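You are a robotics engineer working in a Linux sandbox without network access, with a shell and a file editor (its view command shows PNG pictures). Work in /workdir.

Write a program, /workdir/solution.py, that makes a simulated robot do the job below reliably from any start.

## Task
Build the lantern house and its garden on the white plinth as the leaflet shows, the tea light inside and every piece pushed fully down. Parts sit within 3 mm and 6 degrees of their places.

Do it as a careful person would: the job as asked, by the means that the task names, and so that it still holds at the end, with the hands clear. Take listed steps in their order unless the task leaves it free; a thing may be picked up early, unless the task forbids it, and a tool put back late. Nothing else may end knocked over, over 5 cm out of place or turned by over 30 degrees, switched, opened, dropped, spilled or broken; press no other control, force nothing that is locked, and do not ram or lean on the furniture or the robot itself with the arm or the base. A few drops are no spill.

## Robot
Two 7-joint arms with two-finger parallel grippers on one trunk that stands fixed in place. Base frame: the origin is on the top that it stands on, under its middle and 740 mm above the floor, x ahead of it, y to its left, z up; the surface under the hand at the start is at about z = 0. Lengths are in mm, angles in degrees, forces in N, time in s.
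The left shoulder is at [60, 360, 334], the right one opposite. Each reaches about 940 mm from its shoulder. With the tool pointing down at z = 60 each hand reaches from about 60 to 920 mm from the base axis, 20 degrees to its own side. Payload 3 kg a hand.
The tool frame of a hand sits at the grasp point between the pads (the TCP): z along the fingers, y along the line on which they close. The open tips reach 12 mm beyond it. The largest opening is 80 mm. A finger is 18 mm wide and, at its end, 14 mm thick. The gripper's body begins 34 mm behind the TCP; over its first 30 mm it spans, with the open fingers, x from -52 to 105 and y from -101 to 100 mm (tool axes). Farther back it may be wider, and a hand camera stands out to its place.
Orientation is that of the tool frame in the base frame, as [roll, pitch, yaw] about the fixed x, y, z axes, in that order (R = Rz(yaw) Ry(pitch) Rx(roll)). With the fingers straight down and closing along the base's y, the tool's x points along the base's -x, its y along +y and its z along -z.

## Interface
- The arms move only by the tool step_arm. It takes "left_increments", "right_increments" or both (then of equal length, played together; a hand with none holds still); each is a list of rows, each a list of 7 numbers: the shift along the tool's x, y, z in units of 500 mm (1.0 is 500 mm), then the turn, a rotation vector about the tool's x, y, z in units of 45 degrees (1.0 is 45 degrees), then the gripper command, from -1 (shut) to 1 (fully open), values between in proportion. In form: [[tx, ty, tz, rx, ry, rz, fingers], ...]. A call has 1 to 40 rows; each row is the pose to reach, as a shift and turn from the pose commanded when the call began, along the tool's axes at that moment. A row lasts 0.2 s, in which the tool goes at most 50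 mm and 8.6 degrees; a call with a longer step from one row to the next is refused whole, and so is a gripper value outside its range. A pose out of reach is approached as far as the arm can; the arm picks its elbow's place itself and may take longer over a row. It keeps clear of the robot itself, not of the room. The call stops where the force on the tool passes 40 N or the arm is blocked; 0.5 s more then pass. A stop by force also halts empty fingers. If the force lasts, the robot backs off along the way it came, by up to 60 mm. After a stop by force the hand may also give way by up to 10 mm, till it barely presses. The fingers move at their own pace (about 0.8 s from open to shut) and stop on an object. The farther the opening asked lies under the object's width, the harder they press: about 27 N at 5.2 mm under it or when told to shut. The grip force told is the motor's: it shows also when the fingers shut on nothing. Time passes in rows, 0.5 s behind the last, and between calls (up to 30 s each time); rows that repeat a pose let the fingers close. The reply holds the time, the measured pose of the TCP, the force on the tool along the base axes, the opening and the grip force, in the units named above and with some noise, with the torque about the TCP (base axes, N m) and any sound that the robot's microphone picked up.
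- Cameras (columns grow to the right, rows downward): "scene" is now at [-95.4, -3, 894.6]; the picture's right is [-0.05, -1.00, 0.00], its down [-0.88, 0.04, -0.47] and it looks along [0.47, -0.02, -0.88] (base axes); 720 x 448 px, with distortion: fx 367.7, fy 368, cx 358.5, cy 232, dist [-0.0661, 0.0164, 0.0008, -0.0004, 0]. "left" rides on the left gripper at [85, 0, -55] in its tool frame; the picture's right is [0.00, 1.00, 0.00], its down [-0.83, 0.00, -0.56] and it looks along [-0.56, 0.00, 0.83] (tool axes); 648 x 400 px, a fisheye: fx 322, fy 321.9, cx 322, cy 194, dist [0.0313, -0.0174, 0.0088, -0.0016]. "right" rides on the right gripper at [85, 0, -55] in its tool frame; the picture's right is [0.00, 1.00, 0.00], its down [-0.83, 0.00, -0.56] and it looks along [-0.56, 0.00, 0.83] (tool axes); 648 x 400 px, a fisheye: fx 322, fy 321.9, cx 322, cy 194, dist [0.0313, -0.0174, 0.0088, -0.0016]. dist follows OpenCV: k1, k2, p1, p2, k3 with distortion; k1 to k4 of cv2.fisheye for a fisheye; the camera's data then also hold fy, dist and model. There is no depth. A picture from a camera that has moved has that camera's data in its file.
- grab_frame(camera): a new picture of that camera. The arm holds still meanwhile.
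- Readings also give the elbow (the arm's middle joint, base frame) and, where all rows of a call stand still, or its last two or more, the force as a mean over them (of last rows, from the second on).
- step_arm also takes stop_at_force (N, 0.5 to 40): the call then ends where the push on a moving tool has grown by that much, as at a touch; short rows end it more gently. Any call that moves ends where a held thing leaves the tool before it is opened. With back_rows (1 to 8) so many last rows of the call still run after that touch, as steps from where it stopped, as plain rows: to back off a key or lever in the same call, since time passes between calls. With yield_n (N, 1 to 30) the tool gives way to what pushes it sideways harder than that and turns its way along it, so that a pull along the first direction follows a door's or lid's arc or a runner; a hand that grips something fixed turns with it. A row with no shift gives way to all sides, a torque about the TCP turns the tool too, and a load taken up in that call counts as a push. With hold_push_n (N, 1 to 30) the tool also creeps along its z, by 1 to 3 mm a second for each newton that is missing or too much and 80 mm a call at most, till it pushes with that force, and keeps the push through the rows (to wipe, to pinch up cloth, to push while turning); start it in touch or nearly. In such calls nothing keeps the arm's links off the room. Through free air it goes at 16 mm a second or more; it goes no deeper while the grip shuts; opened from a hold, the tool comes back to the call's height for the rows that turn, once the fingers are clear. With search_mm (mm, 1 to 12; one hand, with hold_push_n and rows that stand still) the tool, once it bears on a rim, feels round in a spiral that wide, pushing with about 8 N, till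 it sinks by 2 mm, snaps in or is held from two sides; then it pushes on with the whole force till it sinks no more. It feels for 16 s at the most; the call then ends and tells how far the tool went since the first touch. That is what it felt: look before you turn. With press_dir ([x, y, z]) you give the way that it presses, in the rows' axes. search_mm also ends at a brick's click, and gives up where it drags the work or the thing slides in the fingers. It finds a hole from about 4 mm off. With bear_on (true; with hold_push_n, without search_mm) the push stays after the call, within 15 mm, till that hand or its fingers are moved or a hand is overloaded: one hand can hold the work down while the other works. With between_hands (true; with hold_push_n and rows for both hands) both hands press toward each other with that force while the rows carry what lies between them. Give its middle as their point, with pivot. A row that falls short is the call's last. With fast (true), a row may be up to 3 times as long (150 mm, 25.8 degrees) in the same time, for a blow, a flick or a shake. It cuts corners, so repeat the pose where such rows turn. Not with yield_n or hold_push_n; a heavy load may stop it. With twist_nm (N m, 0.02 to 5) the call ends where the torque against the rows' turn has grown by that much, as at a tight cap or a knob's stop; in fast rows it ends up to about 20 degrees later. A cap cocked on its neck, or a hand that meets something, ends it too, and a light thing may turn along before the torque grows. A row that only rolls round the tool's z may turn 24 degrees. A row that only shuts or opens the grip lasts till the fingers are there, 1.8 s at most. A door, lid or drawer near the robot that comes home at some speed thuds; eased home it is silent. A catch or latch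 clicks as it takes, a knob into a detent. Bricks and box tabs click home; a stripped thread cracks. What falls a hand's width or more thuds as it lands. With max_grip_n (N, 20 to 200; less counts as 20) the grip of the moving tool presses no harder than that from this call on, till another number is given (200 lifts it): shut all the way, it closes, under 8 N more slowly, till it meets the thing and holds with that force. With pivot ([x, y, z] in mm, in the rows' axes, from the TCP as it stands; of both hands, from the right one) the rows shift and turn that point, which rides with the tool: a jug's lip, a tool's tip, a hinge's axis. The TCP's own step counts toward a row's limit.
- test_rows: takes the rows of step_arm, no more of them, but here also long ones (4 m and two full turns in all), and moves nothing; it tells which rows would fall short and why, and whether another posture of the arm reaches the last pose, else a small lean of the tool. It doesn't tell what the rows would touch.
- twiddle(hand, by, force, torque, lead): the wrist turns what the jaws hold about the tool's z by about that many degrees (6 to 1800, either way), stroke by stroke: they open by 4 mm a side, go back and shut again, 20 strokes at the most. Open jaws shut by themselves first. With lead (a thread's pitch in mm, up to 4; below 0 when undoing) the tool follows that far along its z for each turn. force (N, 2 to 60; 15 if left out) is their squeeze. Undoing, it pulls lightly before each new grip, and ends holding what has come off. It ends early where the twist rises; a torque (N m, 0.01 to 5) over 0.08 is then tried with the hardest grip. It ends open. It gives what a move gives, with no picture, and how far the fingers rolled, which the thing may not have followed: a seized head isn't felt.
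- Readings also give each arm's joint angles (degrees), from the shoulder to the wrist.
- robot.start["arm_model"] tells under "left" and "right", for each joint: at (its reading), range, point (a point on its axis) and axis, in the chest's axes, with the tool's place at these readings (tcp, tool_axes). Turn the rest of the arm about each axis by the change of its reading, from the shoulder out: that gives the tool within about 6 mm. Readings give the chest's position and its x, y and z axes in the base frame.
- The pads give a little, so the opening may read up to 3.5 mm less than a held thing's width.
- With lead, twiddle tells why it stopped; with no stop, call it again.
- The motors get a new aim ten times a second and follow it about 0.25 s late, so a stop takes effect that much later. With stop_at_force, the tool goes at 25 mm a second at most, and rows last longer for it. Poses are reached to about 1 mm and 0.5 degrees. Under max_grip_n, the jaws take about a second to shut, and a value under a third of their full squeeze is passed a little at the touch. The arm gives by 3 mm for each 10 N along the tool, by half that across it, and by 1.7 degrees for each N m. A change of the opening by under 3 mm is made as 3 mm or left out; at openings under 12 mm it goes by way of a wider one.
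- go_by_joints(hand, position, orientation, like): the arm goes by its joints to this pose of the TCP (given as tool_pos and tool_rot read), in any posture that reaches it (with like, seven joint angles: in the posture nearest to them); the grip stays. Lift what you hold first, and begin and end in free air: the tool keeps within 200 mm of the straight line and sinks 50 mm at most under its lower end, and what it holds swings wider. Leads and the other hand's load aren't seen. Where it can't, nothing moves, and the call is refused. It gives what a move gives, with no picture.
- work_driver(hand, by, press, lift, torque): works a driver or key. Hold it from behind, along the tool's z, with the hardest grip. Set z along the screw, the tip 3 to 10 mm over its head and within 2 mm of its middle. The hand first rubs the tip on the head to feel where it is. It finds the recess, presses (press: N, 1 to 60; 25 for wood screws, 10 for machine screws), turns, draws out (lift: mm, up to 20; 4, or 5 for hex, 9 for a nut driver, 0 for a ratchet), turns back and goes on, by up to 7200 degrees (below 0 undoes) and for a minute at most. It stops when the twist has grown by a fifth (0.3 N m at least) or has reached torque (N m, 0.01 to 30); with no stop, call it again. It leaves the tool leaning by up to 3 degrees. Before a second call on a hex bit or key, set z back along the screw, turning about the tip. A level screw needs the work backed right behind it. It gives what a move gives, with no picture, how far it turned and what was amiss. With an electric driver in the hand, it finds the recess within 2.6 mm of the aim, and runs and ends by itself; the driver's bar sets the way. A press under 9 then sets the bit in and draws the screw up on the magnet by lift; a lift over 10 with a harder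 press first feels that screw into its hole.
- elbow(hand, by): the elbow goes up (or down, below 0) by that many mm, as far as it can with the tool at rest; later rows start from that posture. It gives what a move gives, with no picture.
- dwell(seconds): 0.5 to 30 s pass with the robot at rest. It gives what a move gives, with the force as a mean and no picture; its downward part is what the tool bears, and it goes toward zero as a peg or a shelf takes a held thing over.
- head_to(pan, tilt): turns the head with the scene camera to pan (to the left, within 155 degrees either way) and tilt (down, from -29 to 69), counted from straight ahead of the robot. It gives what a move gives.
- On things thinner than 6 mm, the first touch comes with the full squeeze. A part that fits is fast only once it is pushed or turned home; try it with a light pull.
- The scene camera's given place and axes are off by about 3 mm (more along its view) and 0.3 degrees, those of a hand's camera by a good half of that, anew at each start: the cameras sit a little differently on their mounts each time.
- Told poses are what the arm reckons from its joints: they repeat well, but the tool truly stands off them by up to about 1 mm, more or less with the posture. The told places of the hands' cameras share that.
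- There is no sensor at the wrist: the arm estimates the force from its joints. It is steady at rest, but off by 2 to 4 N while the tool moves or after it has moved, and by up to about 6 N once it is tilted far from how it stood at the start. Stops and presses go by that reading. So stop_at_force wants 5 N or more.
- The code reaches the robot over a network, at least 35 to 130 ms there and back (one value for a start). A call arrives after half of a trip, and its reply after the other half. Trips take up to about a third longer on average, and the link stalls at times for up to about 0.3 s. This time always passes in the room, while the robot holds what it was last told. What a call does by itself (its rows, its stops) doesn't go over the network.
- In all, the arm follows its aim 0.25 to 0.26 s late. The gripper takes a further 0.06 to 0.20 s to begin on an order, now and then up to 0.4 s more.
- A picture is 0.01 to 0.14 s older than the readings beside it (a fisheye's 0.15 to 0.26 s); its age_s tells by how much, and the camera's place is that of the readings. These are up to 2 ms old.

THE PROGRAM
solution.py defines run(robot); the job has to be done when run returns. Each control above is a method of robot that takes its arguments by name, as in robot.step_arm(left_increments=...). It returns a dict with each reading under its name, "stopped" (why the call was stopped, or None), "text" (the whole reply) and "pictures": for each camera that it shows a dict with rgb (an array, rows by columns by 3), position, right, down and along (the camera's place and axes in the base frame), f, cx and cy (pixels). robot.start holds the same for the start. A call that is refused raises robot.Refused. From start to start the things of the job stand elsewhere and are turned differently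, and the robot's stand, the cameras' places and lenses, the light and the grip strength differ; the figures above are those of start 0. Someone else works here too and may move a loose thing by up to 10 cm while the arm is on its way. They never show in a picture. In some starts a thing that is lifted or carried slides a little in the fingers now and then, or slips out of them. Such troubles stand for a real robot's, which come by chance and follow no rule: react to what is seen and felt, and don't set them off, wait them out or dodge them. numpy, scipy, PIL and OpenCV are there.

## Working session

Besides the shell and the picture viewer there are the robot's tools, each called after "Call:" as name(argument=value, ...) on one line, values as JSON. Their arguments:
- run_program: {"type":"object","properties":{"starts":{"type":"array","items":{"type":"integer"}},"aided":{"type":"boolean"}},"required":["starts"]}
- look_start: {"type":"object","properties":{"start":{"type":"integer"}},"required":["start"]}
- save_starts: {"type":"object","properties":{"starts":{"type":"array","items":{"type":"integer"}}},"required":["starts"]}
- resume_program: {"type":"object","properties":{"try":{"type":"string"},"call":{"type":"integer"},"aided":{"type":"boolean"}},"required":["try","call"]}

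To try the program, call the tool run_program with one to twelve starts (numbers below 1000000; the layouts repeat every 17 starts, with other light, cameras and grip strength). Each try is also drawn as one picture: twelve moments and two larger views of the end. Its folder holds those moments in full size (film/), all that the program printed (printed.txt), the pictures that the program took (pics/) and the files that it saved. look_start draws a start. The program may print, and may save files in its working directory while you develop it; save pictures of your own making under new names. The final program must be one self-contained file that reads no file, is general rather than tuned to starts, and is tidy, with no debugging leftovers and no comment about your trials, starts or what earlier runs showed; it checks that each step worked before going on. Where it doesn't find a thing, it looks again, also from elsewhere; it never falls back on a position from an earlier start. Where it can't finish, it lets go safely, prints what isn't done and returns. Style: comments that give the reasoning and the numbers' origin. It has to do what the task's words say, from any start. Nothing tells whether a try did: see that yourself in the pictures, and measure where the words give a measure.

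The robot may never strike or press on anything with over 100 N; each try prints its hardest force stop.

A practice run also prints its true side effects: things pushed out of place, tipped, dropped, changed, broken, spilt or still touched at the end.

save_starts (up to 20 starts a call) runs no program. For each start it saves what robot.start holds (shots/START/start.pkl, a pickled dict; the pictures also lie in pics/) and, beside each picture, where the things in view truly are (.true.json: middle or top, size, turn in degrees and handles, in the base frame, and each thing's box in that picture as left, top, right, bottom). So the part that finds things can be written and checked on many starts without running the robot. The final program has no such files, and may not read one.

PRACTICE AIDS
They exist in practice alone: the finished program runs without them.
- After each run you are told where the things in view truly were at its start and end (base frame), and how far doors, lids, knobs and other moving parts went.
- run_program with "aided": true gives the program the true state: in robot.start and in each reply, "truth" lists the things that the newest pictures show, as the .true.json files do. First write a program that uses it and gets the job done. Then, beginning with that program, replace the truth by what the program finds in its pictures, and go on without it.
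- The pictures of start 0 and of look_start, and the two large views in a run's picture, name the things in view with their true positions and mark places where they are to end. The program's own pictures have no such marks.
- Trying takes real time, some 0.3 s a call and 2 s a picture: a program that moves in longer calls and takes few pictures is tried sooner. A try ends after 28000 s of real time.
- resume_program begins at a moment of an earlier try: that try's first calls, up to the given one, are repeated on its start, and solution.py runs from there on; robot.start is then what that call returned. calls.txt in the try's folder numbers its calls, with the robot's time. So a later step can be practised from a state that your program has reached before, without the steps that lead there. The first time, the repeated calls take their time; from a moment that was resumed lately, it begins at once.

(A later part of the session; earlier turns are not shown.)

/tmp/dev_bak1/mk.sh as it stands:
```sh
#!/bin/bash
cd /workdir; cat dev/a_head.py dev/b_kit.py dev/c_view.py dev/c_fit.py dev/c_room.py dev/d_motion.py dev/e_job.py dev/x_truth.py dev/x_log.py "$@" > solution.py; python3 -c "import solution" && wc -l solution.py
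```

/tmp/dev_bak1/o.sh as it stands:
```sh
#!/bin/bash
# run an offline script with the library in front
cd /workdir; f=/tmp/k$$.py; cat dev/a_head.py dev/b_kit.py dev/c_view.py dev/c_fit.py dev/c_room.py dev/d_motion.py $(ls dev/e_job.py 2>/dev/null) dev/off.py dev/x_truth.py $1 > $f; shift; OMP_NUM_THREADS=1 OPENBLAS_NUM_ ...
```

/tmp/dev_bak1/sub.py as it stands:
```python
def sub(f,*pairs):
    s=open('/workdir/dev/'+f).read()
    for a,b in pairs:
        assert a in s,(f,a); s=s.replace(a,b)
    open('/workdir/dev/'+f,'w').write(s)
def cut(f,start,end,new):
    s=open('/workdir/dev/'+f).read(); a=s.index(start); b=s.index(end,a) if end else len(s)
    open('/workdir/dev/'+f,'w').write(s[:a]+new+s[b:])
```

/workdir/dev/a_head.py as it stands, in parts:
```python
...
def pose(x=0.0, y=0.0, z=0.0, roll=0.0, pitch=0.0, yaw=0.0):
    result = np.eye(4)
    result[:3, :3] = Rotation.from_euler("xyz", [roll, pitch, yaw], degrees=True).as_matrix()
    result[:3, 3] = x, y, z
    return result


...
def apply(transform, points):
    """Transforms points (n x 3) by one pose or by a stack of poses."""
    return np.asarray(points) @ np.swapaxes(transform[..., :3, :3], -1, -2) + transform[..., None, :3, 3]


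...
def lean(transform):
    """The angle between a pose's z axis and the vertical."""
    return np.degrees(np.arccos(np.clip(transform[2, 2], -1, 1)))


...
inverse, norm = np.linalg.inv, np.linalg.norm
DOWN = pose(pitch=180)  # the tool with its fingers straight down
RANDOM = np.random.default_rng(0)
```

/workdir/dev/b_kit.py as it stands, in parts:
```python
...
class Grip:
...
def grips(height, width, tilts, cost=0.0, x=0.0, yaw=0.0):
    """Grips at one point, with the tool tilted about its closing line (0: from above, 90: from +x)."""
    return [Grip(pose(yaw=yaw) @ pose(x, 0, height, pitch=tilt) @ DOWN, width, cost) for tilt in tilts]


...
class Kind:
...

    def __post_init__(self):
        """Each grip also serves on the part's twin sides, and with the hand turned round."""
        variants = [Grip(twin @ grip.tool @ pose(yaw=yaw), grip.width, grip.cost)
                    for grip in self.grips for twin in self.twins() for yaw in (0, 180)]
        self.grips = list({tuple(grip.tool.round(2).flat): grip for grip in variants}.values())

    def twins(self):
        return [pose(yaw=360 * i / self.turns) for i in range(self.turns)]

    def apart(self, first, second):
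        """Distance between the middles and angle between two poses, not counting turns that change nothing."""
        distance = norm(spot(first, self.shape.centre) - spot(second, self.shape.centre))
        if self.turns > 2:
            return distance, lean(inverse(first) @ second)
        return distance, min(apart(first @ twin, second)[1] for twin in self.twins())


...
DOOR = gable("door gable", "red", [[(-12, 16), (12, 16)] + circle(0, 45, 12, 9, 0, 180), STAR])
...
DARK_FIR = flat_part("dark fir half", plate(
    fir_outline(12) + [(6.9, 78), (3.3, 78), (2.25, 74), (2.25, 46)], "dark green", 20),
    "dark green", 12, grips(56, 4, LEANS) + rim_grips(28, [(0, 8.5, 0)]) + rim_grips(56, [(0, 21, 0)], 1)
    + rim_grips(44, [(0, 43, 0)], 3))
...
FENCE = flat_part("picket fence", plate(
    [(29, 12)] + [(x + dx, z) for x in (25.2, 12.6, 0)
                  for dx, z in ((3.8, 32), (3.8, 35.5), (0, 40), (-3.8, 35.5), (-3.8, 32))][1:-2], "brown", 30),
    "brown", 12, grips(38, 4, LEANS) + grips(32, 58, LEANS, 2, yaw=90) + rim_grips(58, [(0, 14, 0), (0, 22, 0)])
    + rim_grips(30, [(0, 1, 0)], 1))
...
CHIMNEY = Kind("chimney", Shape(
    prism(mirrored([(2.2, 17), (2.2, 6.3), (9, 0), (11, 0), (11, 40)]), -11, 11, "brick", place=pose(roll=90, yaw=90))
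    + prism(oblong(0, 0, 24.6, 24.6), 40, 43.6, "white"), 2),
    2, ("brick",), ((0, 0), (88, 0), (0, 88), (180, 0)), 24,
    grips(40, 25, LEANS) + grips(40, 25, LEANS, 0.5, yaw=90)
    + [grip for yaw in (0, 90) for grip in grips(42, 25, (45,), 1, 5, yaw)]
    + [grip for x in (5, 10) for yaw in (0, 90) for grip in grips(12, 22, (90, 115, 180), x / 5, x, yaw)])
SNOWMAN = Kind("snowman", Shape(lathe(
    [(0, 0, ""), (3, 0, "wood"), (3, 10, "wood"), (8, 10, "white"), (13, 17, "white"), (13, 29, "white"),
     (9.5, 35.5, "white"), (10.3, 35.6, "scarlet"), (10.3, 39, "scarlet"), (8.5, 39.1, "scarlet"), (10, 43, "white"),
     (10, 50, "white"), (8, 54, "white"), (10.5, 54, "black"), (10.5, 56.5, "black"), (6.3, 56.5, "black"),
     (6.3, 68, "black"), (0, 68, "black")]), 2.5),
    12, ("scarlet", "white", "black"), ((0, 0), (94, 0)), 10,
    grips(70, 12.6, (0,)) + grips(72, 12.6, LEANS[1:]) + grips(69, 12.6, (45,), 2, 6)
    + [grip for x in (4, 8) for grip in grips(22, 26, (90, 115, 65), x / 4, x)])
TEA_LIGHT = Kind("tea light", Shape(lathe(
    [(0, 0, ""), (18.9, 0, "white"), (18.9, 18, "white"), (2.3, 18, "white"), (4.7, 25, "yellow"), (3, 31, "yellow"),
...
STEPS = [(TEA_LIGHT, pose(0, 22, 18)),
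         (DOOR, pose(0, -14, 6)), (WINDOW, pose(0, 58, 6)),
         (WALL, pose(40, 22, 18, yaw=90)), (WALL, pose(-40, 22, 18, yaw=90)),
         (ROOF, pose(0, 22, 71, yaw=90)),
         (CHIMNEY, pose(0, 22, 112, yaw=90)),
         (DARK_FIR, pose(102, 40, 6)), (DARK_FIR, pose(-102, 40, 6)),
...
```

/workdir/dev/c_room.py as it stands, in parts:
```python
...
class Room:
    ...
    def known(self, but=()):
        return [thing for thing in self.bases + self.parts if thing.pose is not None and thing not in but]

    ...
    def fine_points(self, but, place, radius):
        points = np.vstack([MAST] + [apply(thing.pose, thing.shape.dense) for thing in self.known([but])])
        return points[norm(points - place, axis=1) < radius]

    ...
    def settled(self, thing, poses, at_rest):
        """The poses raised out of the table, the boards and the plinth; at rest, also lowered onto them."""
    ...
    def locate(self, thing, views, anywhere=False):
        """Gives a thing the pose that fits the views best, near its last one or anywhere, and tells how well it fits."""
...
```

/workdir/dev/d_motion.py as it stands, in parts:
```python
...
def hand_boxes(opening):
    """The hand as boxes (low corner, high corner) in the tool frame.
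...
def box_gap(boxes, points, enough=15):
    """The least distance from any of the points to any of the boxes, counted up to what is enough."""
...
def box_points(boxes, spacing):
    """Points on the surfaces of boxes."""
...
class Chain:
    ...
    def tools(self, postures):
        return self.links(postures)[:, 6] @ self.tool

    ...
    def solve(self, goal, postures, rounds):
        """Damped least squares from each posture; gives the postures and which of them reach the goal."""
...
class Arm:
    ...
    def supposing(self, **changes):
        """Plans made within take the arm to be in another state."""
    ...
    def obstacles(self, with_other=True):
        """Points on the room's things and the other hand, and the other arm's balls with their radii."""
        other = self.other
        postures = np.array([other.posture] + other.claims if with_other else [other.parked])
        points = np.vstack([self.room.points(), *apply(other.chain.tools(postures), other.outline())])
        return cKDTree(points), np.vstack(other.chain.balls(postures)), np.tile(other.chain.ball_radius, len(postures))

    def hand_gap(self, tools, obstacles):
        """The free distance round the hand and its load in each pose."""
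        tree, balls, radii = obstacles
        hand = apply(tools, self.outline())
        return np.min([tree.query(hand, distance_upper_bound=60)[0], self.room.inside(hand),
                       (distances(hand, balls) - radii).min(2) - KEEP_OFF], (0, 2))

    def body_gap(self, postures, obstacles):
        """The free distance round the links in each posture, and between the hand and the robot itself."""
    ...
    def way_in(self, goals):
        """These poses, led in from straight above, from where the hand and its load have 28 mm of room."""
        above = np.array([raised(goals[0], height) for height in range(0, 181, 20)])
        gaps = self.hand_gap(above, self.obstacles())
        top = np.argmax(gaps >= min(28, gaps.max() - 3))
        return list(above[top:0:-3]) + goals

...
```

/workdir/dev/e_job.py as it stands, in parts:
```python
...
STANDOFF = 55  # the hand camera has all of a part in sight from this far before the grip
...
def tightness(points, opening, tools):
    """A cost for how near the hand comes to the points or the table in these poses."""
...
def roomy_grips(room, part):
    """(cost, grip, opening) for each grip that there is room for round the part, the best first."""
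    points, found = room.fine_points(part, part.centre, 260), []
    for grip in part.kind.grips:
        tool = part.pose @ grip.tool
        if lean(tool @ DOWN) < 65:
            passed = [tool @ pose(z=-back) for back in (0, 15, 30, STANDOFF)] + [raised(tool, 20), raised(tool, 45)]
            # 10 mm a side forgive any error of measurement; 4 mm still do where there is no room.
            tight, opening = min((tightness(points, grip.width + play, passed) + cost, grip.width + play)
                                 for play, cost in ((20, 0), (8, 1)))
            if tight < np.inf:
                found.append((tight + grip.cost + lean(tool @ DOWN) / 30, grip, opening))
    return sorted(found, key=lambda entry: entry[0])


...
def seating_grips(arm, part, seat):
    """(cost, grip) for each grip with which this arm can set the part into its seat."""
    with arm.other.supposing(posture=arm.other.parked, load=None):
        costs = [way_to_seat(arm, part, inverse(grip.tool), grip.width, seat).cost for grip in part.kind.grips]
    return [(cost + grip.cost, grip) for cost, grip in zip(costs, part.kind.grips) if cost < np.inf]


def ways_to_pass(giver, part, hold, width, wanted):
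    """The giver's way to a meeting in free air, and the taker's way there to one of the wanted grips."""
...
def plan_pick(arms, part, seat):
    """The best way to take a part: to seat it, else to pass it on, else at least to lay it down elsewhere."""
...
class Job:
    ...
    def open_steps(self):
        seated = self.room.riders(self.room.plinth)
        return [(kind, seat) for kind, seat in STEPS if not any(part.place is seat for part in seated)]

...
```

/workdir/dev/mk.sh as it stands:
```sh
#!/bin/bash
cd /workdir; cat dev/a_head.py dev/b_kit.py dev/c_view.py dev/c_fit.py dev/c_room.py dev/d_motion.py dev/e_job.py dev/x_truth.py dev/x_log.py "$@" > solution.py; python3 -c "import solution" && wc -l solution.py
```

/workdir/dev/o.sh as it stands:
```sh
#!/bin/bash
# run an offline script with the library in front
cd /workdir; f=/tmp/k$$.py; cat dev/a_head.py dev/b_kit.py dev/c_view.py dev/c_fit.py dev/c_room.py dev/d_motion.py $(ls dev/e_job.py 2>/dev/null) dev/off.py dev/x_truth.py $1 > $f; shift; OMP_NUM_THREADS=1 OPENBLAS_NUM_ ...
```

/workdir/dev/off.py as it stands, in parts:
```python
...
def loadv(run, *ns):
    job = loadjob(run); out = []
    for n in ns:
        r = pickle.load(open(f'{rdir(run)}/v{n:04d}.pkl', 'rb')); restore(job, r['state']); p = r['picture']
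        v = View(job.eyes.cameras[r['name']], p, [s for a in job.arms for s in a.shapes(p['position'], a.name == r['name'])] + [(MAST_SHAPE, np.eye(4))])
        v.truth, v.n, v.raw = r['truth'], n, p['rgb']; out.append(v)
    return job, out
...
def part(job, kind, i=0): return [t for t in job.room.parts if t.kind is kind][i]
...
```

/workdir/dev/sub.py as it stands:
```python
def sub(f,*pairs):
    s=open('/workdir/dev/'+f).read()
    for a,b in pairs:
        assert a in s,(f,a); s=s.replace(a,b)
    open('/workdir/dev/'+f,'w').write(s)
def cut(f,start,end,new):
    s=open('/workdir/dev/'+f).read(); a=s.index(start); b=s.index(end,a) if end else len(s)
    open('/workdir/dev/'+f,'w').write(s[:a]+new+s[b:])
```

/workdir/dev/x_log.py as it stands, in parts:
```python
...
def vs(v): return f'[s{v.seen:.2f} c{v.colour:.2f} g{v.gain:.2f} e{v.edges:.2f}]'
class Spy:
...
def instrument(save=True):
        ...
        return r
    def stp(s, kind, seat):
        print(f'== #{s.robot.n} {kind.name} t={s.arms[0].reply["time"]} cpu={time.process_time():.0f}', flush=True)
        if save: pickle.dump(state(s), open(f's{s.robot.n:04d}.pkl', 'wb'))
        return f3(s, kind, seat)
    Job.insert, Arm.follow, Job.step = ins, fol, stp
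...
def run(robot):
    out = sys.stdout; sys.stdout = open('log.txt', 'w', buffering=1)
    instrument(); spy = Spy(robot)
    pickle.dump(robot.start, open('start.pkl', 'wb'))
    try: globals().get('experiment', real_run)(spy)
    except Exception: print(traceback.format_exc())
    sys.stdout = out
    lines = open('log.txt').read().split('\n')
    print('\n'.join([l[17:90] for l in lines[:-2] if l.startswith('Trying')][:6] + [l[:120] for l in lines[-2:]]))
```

```bash
cd /workdir && cat > /tmp/t.py <<'EOF'
job,V=loadv('019_start6',107,110); t=part(job,DOOR); t.pose=None; t.base=None; job.room.locate(t,V,True)
pickle.dump(t.pose,open('/tmp/door.pkl','wb')); print(t.pose)
room=job.room
for c in roomy_grips(room,t):
    tool=t.pose@c[1].tool; print(c[0],c[2],tool[:3,3],tool[:3,2],tool[:3,0], c[1].tool[:3,3])
    for arm in job.arms:
      with arm.other.supposing(posture=arm.other.parked), arm.supposing(width=c[2]):
        goals=arm.way_in([tool@pose(z=-STANDOFF),tool]); ob=arm.obstacles()
        print(arm.name,len(goals),arm.hand_gap(np.array(goals),ob))
        seeds=np.clip(np.array([0,10,0,125,0,50,-45])+RANDOM.normal(size=(300,7))*[60,40,60,25,70,35,90],arm.chain.low,arm.chain.high)
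        P,ok=arm.chain.solve(tool,seeds,40); print(ok.sum(), np.sort(arm.body_gap(P[ok],ob))[-5:] if ok.any() else '')
pts=room.fine_points(t,t.centre,260)
for g in DOOR.grips:
    tool=t.pose@g.tool
    if lean(tool@DOWN)<75:
        b=hand_boxes(g.width+8); print(g.width, g.tool[:3,3], round(lean(tool@DOWN)), tool[:3,2], [round(box_gap(b[i:i+1],apply(inverse(tool),pts))) for i in range(9)])
EOF
dev/o.sh /tmp/t.py
```

```text
[[ -0.    -0.7   -0.72 380.48]
 [  1.    -0.01   0.   276.88]
 [ -0.01  -0.72   0.7    9.09]
 [  0.     0.     0.     1.  ]]
4.028865635646524 12 [307.27 277.29  80.11] [ 0.72 -0.   -0.7 ] [ 0.   -1.    0.01] [  0.   0. 102.]
left 2 [30.95  6.77]
0 
right 4 [-14.34 -26.55 -19.36   6.77]
172 [-24.18 -24.18 -24.18 -24.18 -24.18]
4.028865635646524 12 [307.27 277.29  80.11] [ 0.72 -0.   -0.7 ] [-0.    1.   -0.01] [  0.   0. 102.]
left 2 [30.95  6.77]
0 
right 4 [-14.34 -26.55 -19.36   6.77]
120 [-24.16 -24.16 -24.16 -24.16 -24.16]
4 [ 0.  0. 88.] 46 [ 0.72 -0.   -0.7 ] [1, 4, 10, 15, 0, 15, 15, 15, 15]
4 [ 0.  0. 88.] 46 [ 0.72 -0.   -0.7 ] [4, 1, 15, 10, 0, 15, 15, 15, 15]
4 [ 0.  0. 88.] 48 [ 0.69 -0.26 -0.67] [0, 4, 10, 15, 0, 15, 15, 15, 15]
4 [ 0.  0. 88.] 48 [ 0.69 -0.26 -0.67] [4, 0, 15, 10, 0, 15, 15, 15, 15]
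4 [ 0.  0. 88.] 48 [ 0.69  0.25 -0.67] [4, 0, 15, 10, 0, 15, 15, 15, 15]
4 [ 0.  0. 88.] 48 [ 0.69  0.25 -0.67] [0, 4, 10, 15, 0, 15, 15, 15, 15]
4 [ 0.  0. 88.] 53 [ 0.62 -0.5  -0.6 ] [0, 4, 10, 13, 0, 15, 15, 15, 15]
4 [ 0.  0. 88.] 53 [ 0.62 -0.5  -0.6 ] [4, 0, 13, 10, 0, 15, 5, 15, 15]
4 [ 0.  0. 88.] 53 [ 0.62  0.5  -0.61] [4, 0, 14, 10, 0, 15, 15, 15, 15]
4 [ 0.  0. 88.] 53 [ 0.62  0.5  -0.61] [0, 4, 10, 14, 0, 15, 15, 15, 15]
40 [  0.  -10.5   1. ] 44 [-0.7  -0.01 -0.72] [0, 0, 8, 0, 0, 15, 0, 0, 0]
40 [  0.  -10.5   1. ] 44 [-0.7  -0.01 -0.72] [0, 0, 0, 8, 0, 0, 15, 8, 0]
40 [ 0.   -6.54  4.75] 19 [-0.33 -0.01 -0.94] [0, 0, 13, 1, 15, 15, 0, 0, 0]
40 [ 0.   -6.54  4.75] 19 [-0.33 -0.01 -0.94] [0, 0, 1, 13, 15, 0, 10, 15, 0]
40 [ 0.   -6.54 -2.75] 69 [-0.93 -0.   -0.36] [0, 0, 0, 0, 0, 0, 15, 0, 0]
40 [ 0.   -6.54 -2.75] 69 [-0.93 -0.   -0.36] [0, 0, 0, 0, 0, 0, 4, 0, 0]
58 [-49.  -10.5  41. ] 44 [-0.7  -0.01 -0.72] [11, 0, 15, 2, 0, 15, 15, 15, 0]
58 [-49.  -10.5  41. ] 44 [-0.7  -0.01 -0.72] [0, 11, 2, 15, 0, 15, 15, 12, 0]
58 [-45.25  -6.54  41.  ] 50 [-0.63 -0.43 -0.65] [7, 0, 8, 0, 0, 15, 15, 15, 0]
58 [-45.25  -6.54  41.  ] 50 [-0.63 -0.43 -0.65] [0, 7, 0, 8, 0, 15, 5, 15, 0]
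58 [-52.75  -6.54  41.  ] 49 [-0.63  0.42 -0.65] [10, 0, 15, 0, 0, 15, 1, 15, 15]
58 [-52.75  -6.54  41.  ] 49 [-0.63  0.42 -0.65] [0, 10, 0, 15, 0, 15, 0, 15, 15]
58 [ 49.  -10.5  41. ] 44 [-0.7  -0.01 -0.72] [0, 0, 0, 15, 0, 15, 0, 8, 0]
58 [ 49.  -10.5  41. ] 44 [-0.7  -0.01 -0.72] [0, 0, 15, 0, 0, 15, 15, 12, 0]
58 [45.25 -6.54 41.  ] 49 [-0.63  0.42 -0.65] [0, 0, 0, 7, 0, 15, 15, 13, 0]
58 [45.25 -6.54 41.  ] 49 [-0.63  0.42 -0.65] [0, 0, 7, 0, 0, 15, 13, 15, 0]
58 [52.75 -6.54 41.  ] 50 [-0.63 -0.43 -0.65] [0, 0, 0, 7, 0, 12, 0, 0, 9]
58 [52.75 -6.54 41.  ] 50 [-0.63 -0.43 -0.65] [0, 0, 7, 0, 0, 0, 0, 6, 9]
4 [  0.   0. 102.] 53 [ 0.62  0.5  -0.61] [9, 10, 10, 15, 0, 15, 15, 15, 15]
4 [  0.   0. 102.] 53 [ 0.62  0.5  -0.61] [10, 9, 15, 10, 0, 15, 15, 15, 15]
4 [  0.   0. 102.] 53 [ 0.62 -0.5  -0.6 ] [10, 9, 15, 10, 0, 15, 12, 15, 15]
4 [  0.   0. 102.] 53 [ 0.62 -0.5  -0.6 ] [9, 10, 10, 15, 0, 15, 15, 15, 15]
4 [  0.   0. 102.] 46 [ 0.72 -0.   -0.7 ] [12, 12, 10, 15, 10, 15, 15, 15, 15]
4 [  0.   0. 102.] 46 [ 0.72 -0.   -0.7 ] [12, 12, 15, 10, 10, 15, 15, 15, 15]
4 [18.95  0.   86.82] 46 [ 0.72 -0.   -0.7 ] [0, 4, 10, 15, 0, 15, 15, 15, 15]
4 [18.95  0.   86.82] 46 [ 0.72 -0.   -0.7 ] [4, 0, 15, 10, 0, 15, 15, 15, 15]
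4 [-18.95   0.    86.82] 46 [ 0.72 -0.   -0.7 ] [4, 0, 15, 11, 0, 15, 15, 15, 15]
4 [-18.95   0.    86.82] 46 [ 0.72 -0.   -0.7 ] [0, 4, 11, 15, 0, 15, 15, 15, 15]
4 [18.95  0.   86.82] 53 [ 0.62 -0.5  -0.6 ] [0, 4, 10, 12, 0, 15, 15, 15, 15]
4 [18.95  0.   86.82] 53 [ 0.62 -0.5  -0.6 ] [4, 0, 12, 10, 0, 15, 0, 10, 15]
4 [-18.95   0.    86.82] 53 [ 0.62  0.5  -0.61] [4, 0, 13, 11, 0, 15, 15, 15, 15]
4 [-18.95   0.    86.82] 53 [ 0.62  0.5  -0.61] [0, 4, 11, 13, 0, 15, 15, 15, 15]
4 [18.95  0.   86.82] 70 [ 0.36 -0.87 -0.34] [0, 4, 7, 8, 0, 5, 15, 15, 0]
4 [18.95  0.   86.82] 70 [ 0.36 -0.87 -0.34] [4, 0, 8, 7, 0, 15, 0, 0, 0]
4 [-18.95   0.    86.82] 69 [ 0.36  0.86 -0.35] [4, 0, 8, 7, 0, 15, 15, 15, 15]
4 [-18.95   0.    86.82] 69 [ 0.36  0.86 -0.35] [0, 4, 7, 8, 0, 15, 1, 15, 15]
4 [32.26  0.   72.62] 53 [ 0.62 -0.5  -0.6 ] [0, 4, 2, 6, 0, 15, 15, 15, 15]
4 [32.26  0.   72.62] 53 [ 0.62 -0.5  -0.6 ] [4, 0, 6, 2, 0, 15, 0, 0, 15]
4 [-32.26   0.    72.62] 53 [ 0.62  0.5  -0.61] [4, 0, 9, 8, 0, 15, 15, 15, 15]
4 [-32.26   0.    72.62] 53 [ 0.62  0.5  -0.61] [0, 4, 8, 9, 0, 15, 12, 15, 15]
4 [32.26  0.   72.62] 70 [ 0.36 -0.87 -0.34] [0, 4, 0, 6, 0, 0, 15, 15, 0]
4 [32.26  0.   72.62] 70 [ 0.36 -0.87 -0.34] [4, 0, 6, 0, 0, 15, 0, 0, 0]
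4 [-32.26   0.    72.62] 69 [ 0.36  0.86 -0.35] [4, 0, 11, 10, 0, 15, 15, 15, 3]
4 [-32.26   0.    72.62] 69 [ 0.36  0.86 -0.35] [0, 4, 10, 11, 0, 15, 0, 8, 3]
4 [44.  0. 54.] 70 [ 0.36 -0.87 -0.34] [0, 10, 0, 5, 0, 0, 15, 15, 0]
4 [44.  0. 54.] 70 [ 0.36 -0.87 -0.34] [10, 0, 5, 0, 0, 14, 0, 0, 0]
4 [-44.   0.  54.] 69 [ 0.36  0.86 -0.35] [15, 1, 15, 12, 5, 15, 15, 15, 0]
4 [-44.   0.  54.] 69 [ 0.36  0.86 -0.35] [1, 15, 12, 15, 5, 15, 0, 0, 0]
```

```bash
cd /workdir && cat > /tmp/ed.py <<'EOF'
from sub import *
sub('b_kit.py',
('''for grip in grips(12, 22, (90, 115, 180), x / 5, x, yaw)])''','''for grip in grips(12, 22, (90, 115, 180), x / 5, x, yaw)]
    + [Grip(pose(yaw=yaw) @ pose(7, 0, 22, 90, 0, -90), 44, 3) for yaw in (0, 90)])'''),
('''for grip in grips(22, 26, (90, 115, 65), x / 4, x)])''','''for grip in grips(22, 26, (90, 115, 65), x / 4, x)]
    + [Grip(pose(5, 0, 34, 90, 0, -90), 68, 3)])'''))
sub('e_job.py',('''            tight, opening = min((tightness(points, grip.width + play, passed) + cost, grip.width + play)
                                 for play, cost in ((20, 0), (8, 1)))''','''            tight, opening = min((tightness(points, opening, passed) + cost, opening)
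                                 for cost, opening in enumerate([min(grip.width + 20, 80), grip.width + 8]))'''))
EOF
PYTHONPATH=dev python3 /tmp/ed.py && dev/mk.sh && cat > /tmp/t.py <<'EOF'
print(pose(7, 0, 22, 90, 0, -90))
def rep(job,t,seat):
    t0=time.time(); G=roomy_grips(job.room,t); print(len(G),np.array([g[0] for g in G]), round(time.time()-t0,1))
    w=plan_pick(job.arms,t,seat); print(t.name, w.cost, w.arm and (w.arm.name, w.width, lean(w.hold@DOWN), lean(w.goals[-1]@DOWN)), time.time()-t0)
    if w.arm:
        t0=time.time(); g,k=ways_to_pass(w.arm,t,w.hold,w.width,seating_grips(w.arm.other,t,seat)); print('  pass',k.cost,k.arm and (g.goals[0][:3,3],g.goals[0][:3,2],k.goals[-1][:3,2],g.cost,lean(k.hold@DOWN)),time.time()-t0)
job,V=loadv('019_start1',289,292); t=part(job,CHIMNEY); print(vs(job.room.locate(t,V,True)))
for a in job.arms: a.posture=a.parked; a.tool=a.chain.tools(a.parked)[0]
rep(job,t,STEPS[6][1])
for yaw in (0,90,180,270):
    t.pose=pose(200,-130,12,88,0,yaw); rep(job,t,STEPS[6][1])
for K,i in ((FENCE,11),(DARK_FIR,7),(SNOWMAN,13)):
    t=part(job,K); t.base=None; t.pose=job.room.settled(t,pose(200,130,12,90,0,40)[None],True)[0]; rep(job,t,STEPS[i][1]); t.pose=None
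EOF
dev/o.sh /tmp/t.py
```

```text
2081 solution.py
[[ 0.  0. -1.  7.]
 [-1.  0. -0.  0.]
 [ 0.  1.  0. 22.]
 [ 0.  0.  0.  1.]]
[s0.84 c0.89 g0.85 e0.82]
0 [] 0.1
chimney inf None 0.1282343864440918
7 [1.07 1.07 2.07 2.07 3.97 6.23 6.23] 0.1
chimney 20.61783477231926 ('left', 22, np.float64(89.99999999999999), np.float64(1.9999999999999472)) 7.843377113342285
  pass 10.067719078005078 (array([390., 160., 300.]), array([ 0.09, -0.7 , -0.7 ]), array([ 0.04,  0.71, -0.7 ]), np.float64(2.295370631302556), np.float64(0.0)) 3.5079221725463867
1 [3.07] 0.2
chimney 30.917108158544455 ('left', 44, np.float64(90.00000000000001), np.float64(2.0000000000001297)) 7.558088541030884
  pass 13.835872032785133 (array([390.,  80., 170.]), array([ 0.16, -0.86, -0.49]), array([ 0.05,  0.87, -0.49]), np.float64(2.733985573315496), np.float64(29.999999999999993)) 3.0622379779815674
0 [] 0.2
chimney inf None 0.3192625045776367
2 [3.07 3.07] 0.1
chimney 28.612142207272694 ('left', 44, np.float64(90.00000000000001), np.float64(2.0000000000001297)) 8.506539821624756
  pass 15.645537786588031 (array([390., 160., 230.]), array([ 0.16, -0.89, -0.42]), array([-0.63,  0.65, -0.42]), np.float64(4.96538683970506), np.float64(29.999999999999993)) 4.191967248916626
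3 [1.75 2.02 2.75] 0.3
picket fence 31.309730102237467 ('right', 30, np.float64(90.0), np.float64(0.0)) 2.9783589839935303
  pass 16.198938880276803 (array([250., 160., 230.]), array([-0.05,  0.82, -0.58]), array([-0.68, -0.45, -0.58]), np.float64(1.8498619840684571), np.float64(30.000000000000004)) 1.2117664813995361
2 [1.75 2.75] 0.2
dark fir half 23.717922819266786 ('right', 56, np.float64(90.0), np.float64(0.0)) 4.362778663635254
  pass 5.987065925653866 (array([390., -80., 300.]), array([-0.67,  0.52, -0.53]), array([-0.21, -0.82, -0.53]), np.float64(0.8355285551469588), np.float64(0.0)) 1.9744889736175537
4 [1.81 2.81 3.16 4.16] 1.1
snowman 19.41820580927786 ('right', 26, np.float64(89.99999999999999), np.float64(0.0)) 62.63433313369751
  pass 5.846918746660136 (array([320.,  80., 300.]), array([ 0.12,  0.72, -0.69]), array([-0.42, -0.59, -0.69]), np.float64(1.567020429241751), np.float64(0.0)) 28.709656476974487
```

```bash
cd /workdir && cat > /tmp/ed.py <<'EOF'
from sub import *
cut('b_kit.py','    def __post_init__','    def apart(self','''    def __post_init__(self):
        """Adds each grip with the hand turned round, unless that is just a grip on the part's twin side."""
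        variants, self.grips = self.grips, []
        for grip in [replace(grip, tool=grip.tool @ pose(yaw=yaw)) for grip in variants for yaw in (0, 180)]:
            if not any(np.abs(twin.tool - old.tool).max() < 0.01 for twin in self.twin_grips(grip) for old in self.grips):
                self.grips.append(grip)

    def twins(self):
        return [pose(yaw=360 * i / self.turns) for i in range(self.turns)]

    def twin_grips(self, grip):
        return [replace(grip, tool=twin @ grip.tool) for twin in self.twins()]

''')
sub('e_job.py',('''    for grip in part.kind.grips:
        tool = part.pose @ grip.tool
''','''    for grip in itertools.chain(*map(part.kind.twin_grips, part.kind.grips)):
        tool = part.pose @ grip.tool
'''),
('''    return [(cost + grip.cost, grip) for cost, grip in zip(costs, part.kind.grips) if cost < np.inf]''',
'''    return [(cost + grip.cost, twin) for cost, grip in zip(costs, part.kind.grips) if cost < np.inf
            for twin in part.kind.twin_grips(grip)]'''))
EOF
PYTHONPATH=dev python3 /tmp/ed.py && time dev/mk.sh && cat > /tmp/t.py <<'EOF'
print({k.name:len(k.grips) for k,_ in STEPS})
job,V=loadv('019_start1',289,292); t=part(job,CHIMNEY); room=job.room; print(vs(job.room.locate(t,V,True)))
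for u in room.known(): print(u.name,u.centre)
def why(t):
  for g in itertools.chain(*map(t.kind.twin_grips,t.kind.grips)):
    tool=t.pose@g.tool
    if lean(tool@DOWN)<65:
        b=hand_boxes(g.width+8); b[:2,1,2]-=3
        hits=[(u.name,i) for u in room.known([t]) for i in range(9) if box_gap(b[i:i+1],apply(inverse(tool)@u.pose,u.shape.dense))<1.5]
        print(g.width, g.tool[:3,3], round(lean(tool@DOWN)), tool[:3,0], hits, round(apply(tool,box_points(b,300))[:,2].min()))
why(t)
t.pose=pose(200,-130,12,88,0,180); print(); why(t)
EOF
dev/o.sh /tmp/t.py
```

```text
2086 solution.py
{'tea light': 15, 'door gable': 59, 'window gable': 59, 'side wall': 77, 'roof': 13, 'chimney': 42, 'dark fir half': 59, 'pale fir half': 51, 'picket fence': 64, 'snowman': 21}
[s0.84 c0.89 g0.85 e0.82]
plinth [292.6 -21.3  11. ]
house parts board [380.98 299.75   9.89]
garden parts board [ 381.01 -310.53    9.99]
leaflet [611.59  -4.7  135.85]
side wall [332.2    1.43  46.  ]
side wall [252.21  -0.03  46.01]
door gable [292.86 -35.29  60.  ]
window gable [291.55  36.7   60.  ]
dark fir half [376.02 374.76  46.88]
dark fir half [441.02 374.73  46.87]
picket fence [ 310.95 -385.48   27.99]
picket fence [ 370.95 -385.53   27.99]
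pale fir half [ 440.95 -385.59   47.99]
pale fir half [ 500.95 -385.63   47.98]
roof [292.21   0.71 103.6 ]
snowman [ 335.57 -151.98   12.68]
chimney [ 551.05 -340.83   11.93]
tea light [292.2   0.7  37. ]
25 [ 0.  0. 40.] 58 [ 0.29  0.45 -0.85] [('garden parts board', 1), ('garden parts board', 3), ('leaflet', 4), ('leaflet', 8)] -63
25 [ 0.  0. 40.] 58 [-0.29 -0.45  0.85] [('garden parts board', 0), ('garden parts board', 2), ('leaflet', 4), ('leaflet', 8)] -10
25 [ 0.  5. 42.] 43 [ 0.39  0.62 -0.68] [('leaflet', 8)] -32
25 [ 0.  5. 42.] 43 [-0.39 -0.62  0.68] [('leaflet', 8)] 4
22 [ 0.  5. 12.] 2 [0.52 0.85 0.04] [('garden parts board', 1), ('pale fir half', 5)] 7
22 [ 0.  5. 12.] 2 [-0.52 -0.85 -0.04] [('garden parts board', 0), ('pale fir half', 6)] 7
22 [ 0.  5. 12.] 27 [0.46 0.76 0.46] [('garden parts board', 1), ('pale fir half', 4), ('pale fir half', 5)] 4
22 [ 0.  5. 12.] 27 [-0.46 -0.76 -0.46] [('garden parts board', 0), ('garden parts board', 6), ('pale fir half', 4), ('pale fir half', 6), ('pale fir half', 7)] -3
22 [ 0. 10. 12.] 2 [0.52 0.85 0.04] [('pale fir half', 5)] 12
22 [ 0. 10. 12.] 2 [-0.52 -0.85 -0.04] [('pale fir half', 6)] 12
22 [ 0. 10. 12.] 27 [0.46 0.76 0.46] [('garden parts board', 1), ('pale fir half', 4), ('pale fir half', 5)] 9
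22 [ 0. 10. 12.] 27 [-0.46 -0.76 -0.46] [('garden parts board', 0), ('garden parts board', 6), ('pale fir half', 4), ('pale fir half', 6), ('pale fir half', 7)] 2
44 [ 0.  7. 22.] 2 [-0.85  0.52 -0.01] [('garden parts board', 1), ('pale fir half', 4)] 8
44 [ 0.  7. 22.] 2 [ 0.85 -0.52  0.01] [('garden parts board', 0), ('pale fir half', 4)] 8

25 [ 0.  0. 40.] 58 [ 0.    0.53 -0.85] [('plinth', 0), ('plinth', 1), ('plinth', 2), ('plinth', 3), ('plinth', 4), ('plinth', 6), ('plinth', 7), ('plinth', 8), ('side wall', 4), ('side wall', 8), ('door gable', 4), ('window gable', 8), ('roof', 4), ('roof', 8), ('tea light', 4)] -63
25 [ 0.  0. 40.] 58 [-0.   -0.53  0.85] [('plinth', 0), ('plinth', 1), ('plinth', 2), ('plinth', 3), ('plinth', 4), ('plinth', 5), ('plinth', 8), ('side wall', 4), ('side wall', 8), ('door gable', 4), ('window gable', 8), ('roof', 4), ('roof', 8), ('tea light', 4)] -10
25 [ 0.  5. 42.] 43 [ 0.    0.73 -0.68] [('plinth', 0), ('plinth', 1), ('plinth', 2), ('plinth', 3), ('plinth', 6), ('plinth', 7), ('side wall', 4), ('side wall', 8), ('door gable', 4), ('window gable', 8), ('roof', 4), ('roof', 8)] -32
25 [ 0.  5. 42.] 43 [-0.   -0.73  0.68] [('plinth', 0), ('plinth', 1), ('plinth', 2), ('plinth', 3), ('plinth', 5), ('side wall', 4), ('side wall', 8), ('door gable', 4), ('window gable', 8), ('roof', 4), ('roof', 8)] 5
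22 [ 0.  5. 12.] 2 [0.   1.   0.03] [('plinth', 0), ('plinth', 1)] 8
22 [ 0.  5. 12.] 2 [ 0.   -1.   -0.03] [('plinth', 0), ('plinth', 1)] 8
22 [ 0.  5. 12.] 27 [0.   0.89 0.45] [('plinth', 0), ('plinth', 1)] 5
22 [ 0.  5. 12.] 27 [ 0.   -0.89 -0.45] [('plinth', 0), ('plinth', 1)] -1
22 [ 0. 10. 12.] 2 [0.   1.   0.03] [('plinth', 0), ('plinth', 1)] 13
22 [ 0. 10. 12.] 2 [ 0.   -1.   -0.03] [('plinth', 0), ('plinth', 1)] 13
22 [ 0. 10. 12.] 27 [0.   0.89 0.45] [('plinth', 0), ('plinth', 1)] 10
22 [ 0. 10. 12.] 27 [ 0.   -0.89 -0.45] [('plinth', 0), ('plinth', 1)] 4
44 [ 0.  7. 22.] 2 [-1.  0. -0.] [('plinth', 0)] 9
44 [ 0.  7. 22.] 2 [ 1. -0.  0.] [('plinth', 1)] 9
real	0m1.401s
user	0m1.371s
sys	0m0.066s
```

```bash
cd /workdir && cat > /tmp/ed.py <<'EOF'
from sub import *
sub('b_kit.py',('grips(12, 22, (90, 115, 180), x / 5, x, yaw)','grips(12, 22, (70, 90, 115, 180), x / 5, x, yaw)'))
EOF
PYTHONPATH=dev python3 /tmp/ed.py && dev/mk.sh
```

```text
2086 solution.py
```

Call:
run_program(starts=[0,1,9,4], aided=true)

```text
start 0: the program ran to its end; ended at 51 s after 26 calls; force stops 0; side effects: none; picture: runs/020_start0/film.png
truly, at the start (base frame, mm): house plinth middle [409.0, 40.0, 11.0], turned -89.0 degrees; battery tea light middle [175.0, 249.0, 19.0], turned 171.0 degrees; door gable middle [440.0, 295.0, 62.0], turned -90.0 degrees; window gable middle [505.0, 295.0, 62.0], turned -90.0 degrees; side wall middle [310.0, 295.0, 36.0], turned -90.0 degrees; dark fir half middle [375.0, 425.0, 47.0], turned -90.0 degrees; pale fir half middle [440.0, -335.0, 48.0], turned -90.0 degrees; picket fence middle [310.0, -335.0, 28.0], turned -90.0 degrees; side wall middle [375.0, 295.0, 36.0], turned -90.0 degrees; dark fir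 half middle [440.0, 425.0, 47.0], turned -90.0 degrees; pale fir half middle [500.0, -335.0, 48.0], turned -90.0 degrees; picket fence middle [370.0, -335.0, 28.0], turned -90.0 degrees; house roof middle [429.0, -200.0, 41.0], turned 50.0 degrees; brick chimney middle [314.0, -252.0, 30.0], turned -168.0 degrees; wooden snowman middle [317.0, -137.0, 42.0], turned 46.0 degrees; house leaflet middle [630.0, 45.0, 133.0], turned -90.0 degrees
truly, at the end (base frame, mm): house plinth middle [409.0, 40.0, 11.0], turned -89.0 degrees; battery tea light middle [175.0, 249.0, 19.0], turned 171.0 degrees; door gable middle [440.0, 295.0, 62.0], turned -90.0 degrees; window gable middle [505.0, 295.0, 62.0], turned -90.0 degrees; side wall middle [310.0, 295.0, 36.0], turned -90.0 degrees; dark fir half middle [375.0, 425.0, 47.0], turned -90.0 degrees; pale fir half middle [440.0, -335.0, 48.0], turned -90.0 degrees; picket fence middle [310.0, -335.0, 28.0], turned -90.0 degrees; side wall middle [375.0, 295.0, 36.0], turned -90.0 degrees; dark fir half middle [440.0, 425.0, 47.0], turned -90.0 degrees; pale fir half middle [500.0, -335.0, 48.0], turned -90.0 degrees; picket fence middle [370.0, -335.0, 28.0], turned -90.0 degrees; house roof middle [429.0, -200.0, 41.0], turned 50.0 degrees; brick chimney middle [314.0, -252.0, 30.0], turned -168.0 degrees; wooden snowman middle [317.0, -137.0, 42.0], turned 46.0 degrees; house leaflet middle [630.0, 45.0, 133.0], turned -90.0 degrees

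start 1: the program ran to its end; ended at 48 s after 28 calls; force stops 0; side effects: none; picture: runs/020_start1/film.png
truly, at the start (base frame, mm): house plinth middle [293.0, -21.0, 11.0], turned 1.0 degrees; battery tea light middle [218.0, 243.0, 24.0], turned 114.0 degrees; door gable middle [440.0, 245.0, 62.0], turned -90.0 degrees; window gable middle [505.0, 245.0, 62.0], turned -90.0 degrees; side wall middle [310.0, 245.0, 36.0], turned -90.0 degrees; dark fir half middle [375.0, 375.0, 47.0], turned -90.0 degrees; pale fir half middle [440.0, -385.0, 48.0], turned -90.0 degrees; picket fence middle [310.0, -385.0, 28.0], turned -90.0 degrees; side wall middle [375.0, 245.0, 36.0], turned -90.0 degrees; dark fir half middle [440.0, 375.0, 47.0], turned -90.0 degrees; pale fir half middle [500.0, -385.0, 48.0], turned -90.0 degrees; picket fence middle [370.0, -385.0, 28.0], turned -90.0 degrees; house roof middle [440.0, -260.0, 41.0], turned -90.0 degrees; brick chimney middle [551.0, -341.0, 12.0], turned -122.0 degrees; wooden snowman middle [334.0, -150.0, 13.0], turned -21.0 degrees; house leaflet middle [630.0, -5.0, 133.0], turned -90.0 degrees
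truly, at the end (base frame, mm): house plinth middle [293.0, -21.0, 11.0], turned 1.0 degrees; battery tea light middle [218.0, 243.0, 24.0], turned 114.0 degrees; door gable middle [440.0, 245.0, 62.0], turned -90.0 degrees; window gable middle [505.0, 245.0, 62.0], turned -90.0 degrees; side wall middle [310.0, 245.0, 36.0], turned -90.0 degrees; dark fir half middle [375.0, 375.0, 47.0], turned -90.0 degrees; pale fir half middle [440.0, -385.0, 48.0], turned -90.0 degrees; picket fence middle [310.0, -385.0, 28.0], turned -90.0 degrees; side wall middle [375.0, 245.0, 36.0], turned -90.0 degrees; dark fir half middle [440.0, 375.0, 47.0], turned -90.0 degrees; pale fir half middle [500.0, -385.0, 48.0], turned -90.0 degrees; picket fence middle [370.0, -385.0, 28.0], turned -90.0 degrees; house roof middle [440.0, -260.0, 41.0], turned -90.0 degrees; brick chimney middle [551.0, -341.0, 12.0], turned -122.0 degrees; wooden snowman middle [334.0, -150.0, 13.0], turned -21.0 degrees; house leaflet middle [630.0, -5.0, 133.0], turned -90.0 degrees

start 9: the program ran to its end; ended at 90 s after 42 calls; force stops 0; side effects: none; picture: runs/020_start9/film.png
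truly, at the start (base frame, mm): house plinth middle [279.0, 101.0, 11.0], turned -145.0 degrees; door gable middle [436.0, 397.0, 62.0], turned -99.0 degrees; window gable middle [501.0, 388.0, 62.0], turned -99.0 degrees; side wall middle [308.0, 417.0, 36.0], turned -99.0 degrees; dark fir half middle [392.0, 536.0, 47.0], turned -99.0 degrees; pale fir half middle [440.0, -285.0, 48.0], turned -90.0 degrees; picket fence middle [310.0, -285.0, 28.0], turned -90.0 degrees; side wall middle [372.0, 407.0, 36.0], turned -99.0 degrees; dark fir half middle [456.0, 526.0, 47.0], turned -99.0 degrees; pale fir half middle [500.0, -285.0, 48.0], turned -90.0 degrees; picket fence middle [370.0, -285.0, 28.0], turned -90.0 degrees; house roof middle [440.0, -160.0, 41.0], turned -90.0 degrees; brick chimney middle [356.0, -216.0, 30.0], turned -147.0 degrees; wooden snowman middle [295.0, -213.0, 21.0], turned 177.0 degrees; house leaflet middle [630.0, 95.0, 133.0], turned -90.0 degrees; parts board middle [385.0, 461.0, 10.0], turned -99.0 degrees
truly, at the end (base frame, mm): house plinth middle [279.0, 101.0, 11.0], turned -145.0 degrees; battery tea light middle [245.0, 504.0, 27.0], turned -22.0 degrees; door gable middle [436.0, 397.0, 62.0], turned -99.0 degrees; window gable middle [501.0, 388.0, 62.0], turned -99.0 degrees; side wall middle [308.0, 417.0, 36.0], turned -99.0 degrees; dark fir half middle [392.0, 536.0, 47.0], turned -99.0 degrees; pale fir half middle [440.0, -285.0, 48.0], turned -90.0 degrees; picket fence middle [310.0, -285.0, 28.0], turned -90.0 degrees; side wall middle [372.0, 407.0, 36.0], turned -99.0 degrees; dark fir half middle [456.0, 526.0, 47.0], turned -99.0 degrees; pale fir half middle [500.0, -285.0, 48.0], turned -90.0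 degrees; picket fence middle [370.0, -285.0, 28.0], turned -90.0 degrees; house roof middle [440.0, -160.0, 41.0], turned -90.0 degrees; brick chimney middle [356.0, -216.0, 30.0], turned -147.0 degrees; wooden snowman middle [295.0, -213.0, 21.0], turned 177.0 degrees; parts board middle [385.0, 461.0, 10.0], turned -99.0 degrees

start 4: the program ran to its end; ended at 49 s after 27 calls; force stops 0; side effects: none; picture: runs/020_start4/film.png
truly, at the start (base frame, mm): house plinth middle [247.0, -53.0, 11.0], turned 179.0 degrees; battery tea light middle [167.0, 158.0, 24.0], turned -115.0 degrees; door gable middle [389.0, 194.0, 62.0], turned -90.0 degrees; window gable middle [454.0, 194.0, 62.0], turned -90.0 degrees; side wall middle [259.0, 193.0, 36.0], turned -90.0 degrees; dark fir half middle [323.0, 323.0, 47.0], turned -90.0 degrees; pale fir half middle [390.0, -435.0, 48.0], turned -90.0 degrees; picket fence middle [260.0, -435.0, 28.0], turned -90.0 degrees; side wall middle [324.0, 193.0, 36.0], turned -90.0 degrees; dark fir half middle [388.0, 324.0, 47.0], turned -90.0 degrees; pale fir half middle [450.0, -435.0, 48.0], turned -90.0 degrees; picket fence middle [320.0, -435.0, 28.0], turned -90.0 degrees; house roof middle [390.0, -310.0, 41.0], turned -90.0 degrees; brick chimney middle [506.0, -429.0, 12.0], turned 111.0 degrees; wooden snowman middle [283.0, -223.0, 34.0], turned -120.0 degrees; house leaflet middle [580.0, -55.0, 133.0], turned -90.0 degrees
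truly, at the end (base frame, mm): house plinth middle [247.0, -53.0, 11.0], turned 179.0 degrees; battery tea light middle [167.0, 158.0, 24.0], turned -115.0 degrees; door gable middle [389.0, 194.0, 62.0], turned -90.0 degrees; window gable middle [454.0, 194.0, 62.0], turned -90.0 degrees; side wall middle [259.0, 193.0, 36.0], turned -90.0 degrees; dark fir half middle [323.0, 323.0, 47.0], turned -90.0 degrees; pale fir half middle [390.0, -435.0, 48.0], turned -90.0 degrees; picket fence middle [260.0, -435.0, 28.0], turned -90.0 degrees; side wall middle [324.0, 193.0, 36.0], turned -90.0 degrees; dark fir half middle [388.0, 324.0, 47.0], turned -90.0 degrees; pale fir half middle [450.0, -435.0, 48.0], turned -90.0 degrees; picket fence middle [320.0, -435.0, 28.0], turned -90.0 degrees; house roof middle [390.0, -310.0, 41.0], turned -90.0 degrees; brick chimney middle [506.0, -429.0, 12.0], turned 111.0 degrees; wooden snowman middle [283.0, -223.0, 34.0], turned -120.0 degrees; parts board middle [328.0, 248.0, 10.0], turned -90.0 degrees
```

```bash
cd /workdir && cut -c1-200 runs/020_start9/log.txt
```

```text
  locate* plinth [7] True [s0.97 c0.94 g0.87 e0.96] [280.7 103.4  11. ] yaw -145 lean 0 TRUE d [ 1.7  2.4 -0. ] tilt 0 dyaw -0.1 [7.7 6.1 6.1] 1.1s
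  locate* house parts board [7] True [s0.56 c0.97 g0.95 e0.74] [387.3 463.7  10. ] yaw -9 lean 0 TRUE d [2.3 2.7 0. ] tilt 0 dyaw 0.4 [6.  6.  3.5] 1.3s
  locate* garden parts board [7] True [s0.86 c0.80 g0.77 e0.79] [ 380. -206.   10.] yaw -0 lean 0  [6.1 4.9 4.8] 1.1s
  locate* leaflet [7] True [s1.00 c0.91 g0.40 e0.74] [611.3  97.6 129.4] yaw 0 lean 0  [5.6 3.2 2.4] 0.8s
  calib [array([ 0.7,  0.4, -3.6, -0.7,  1.7, -0.4]), array([-1.3,  0.6,  1.6, -0.5, -0.3,  0. ]), array([-0.2, -0.3,  1.7, -0.1, -0.4, -0.1])] TRUE d [-0.6 -1.2  0.1] tilt 0 dyaw -0.2
  locate* roof [7] True [s0.89 c0.85 g0.71 e0.83] [ 438.1 -158.3   44.6] yaw -1 lean 3 TRUE d [-1.9  1.7  3.6] tilt 0 dyaw -0.9 [5.9 4.3 4.1] 1.2s
  locate* snowman [7] True [s0.92 c0.61 g0.20 e0.75] [ 292.3 -214.3   24.2] yaw 68 lean 78 TRUE d [-2.7 -1.3  3.2] tilt 94 [4.1 3.3 3.1] 2.0s
  locate* chimney [7] True [s0.63 c0.79 g0.53 e0.89] [ 354.7 -216.5   31.3] yaw -60 lean 3 TRUE d [-1.3 -0.5  1.3] tilt 0 dyaw -3.1 [5.4 5.2 5.2] 1.1s
  locate* tea light [7] False [s0.83 c1.00 g0.91 e0.34] [   5.4 -296.2   16.3] yaw -116 lean 145 TRUE d [-239.6 -800.2  -10.7] tilt 0 [4.6 4.3 4.2] 1.3s
  locate* tea light [30] False [s0.85 c1.00 g0.94 e0.29] [  15.1 -292.    16.3] yaw -22 lean 145 TRUE d [-229.9 -796.   -10.7] tilt 0 [4.5 4.4 4. ] 1.2s
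  locate* tea light [33, 36] True [s0.91 c0.70 g0.37 e0.91] [245.6 503.2  27.1] yaw 3 lean 0 TRUE d [ 0.6 -0.8  0.1] tilt 0 [5.  3.3 3. ] 2.4s
  locate* tea light [39, 42] True [s0.93 c0.64 g0.30 e0.92] [244.2 504.   27. ] yaw 4 lean 1 TRUE d [-0.8  0.   0. ] tilt 0 [4.9 4.8 3.2] 2.4s
  locate tea light [39, 42] True [s0.92 c0.63 g0.29 e0.92] [244.2 504.   27. ] yaw 6 lean 1 TRUE d [-0.8  0.   0. ] tilt 0 [4.8] 0.2s
Traceback (most recent call last):
  File "solution.py", line 2082, in run
    try: globals().get('experiment', real_run)(spy)
         ~~~~~~~~~~~~~~~~~~~~~~~~~~~~~~~~~~~~~^^^^^
  File "solution.py", line 1956, in run
    job.build()
    ~~~~~~~~~^^
  File "solution.py", line 1732, in build
    self.persist(self.step, 12)
    ~~~~~~~~~~~~^^^^^^^^^^^^^^^
  File "solution.py", line 1723, in persist
    return action()
TypeError: instrument.<locals>.stp() missing 2 required positional arguments: 'kind' and 'seat'
```

```bash
cd /workdir && cat > /tmp/ed.py <<'EOF'
from sub import *
sub('x_log.py',("def stp(s, kind, seat):\n","def stp(s):\n        kind = s.open_steps()[0][0]\n"),("f3(s, kind, seat)","f3(s)"),
("except Exception: print(traceback.format_exc())","except Exception: print(traceback.format_exc().strip())"))
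EOF
PYTHONPATH=dev python3 /tmp/ed.py && dev/mk.sh && rm -rf runs/020_*; df -h /workdir | tail -1; du -sh runs
```

```text
2087 solution.py
/dev/vda        252G  3.1G   79G   4% /
1.7G	runs
```

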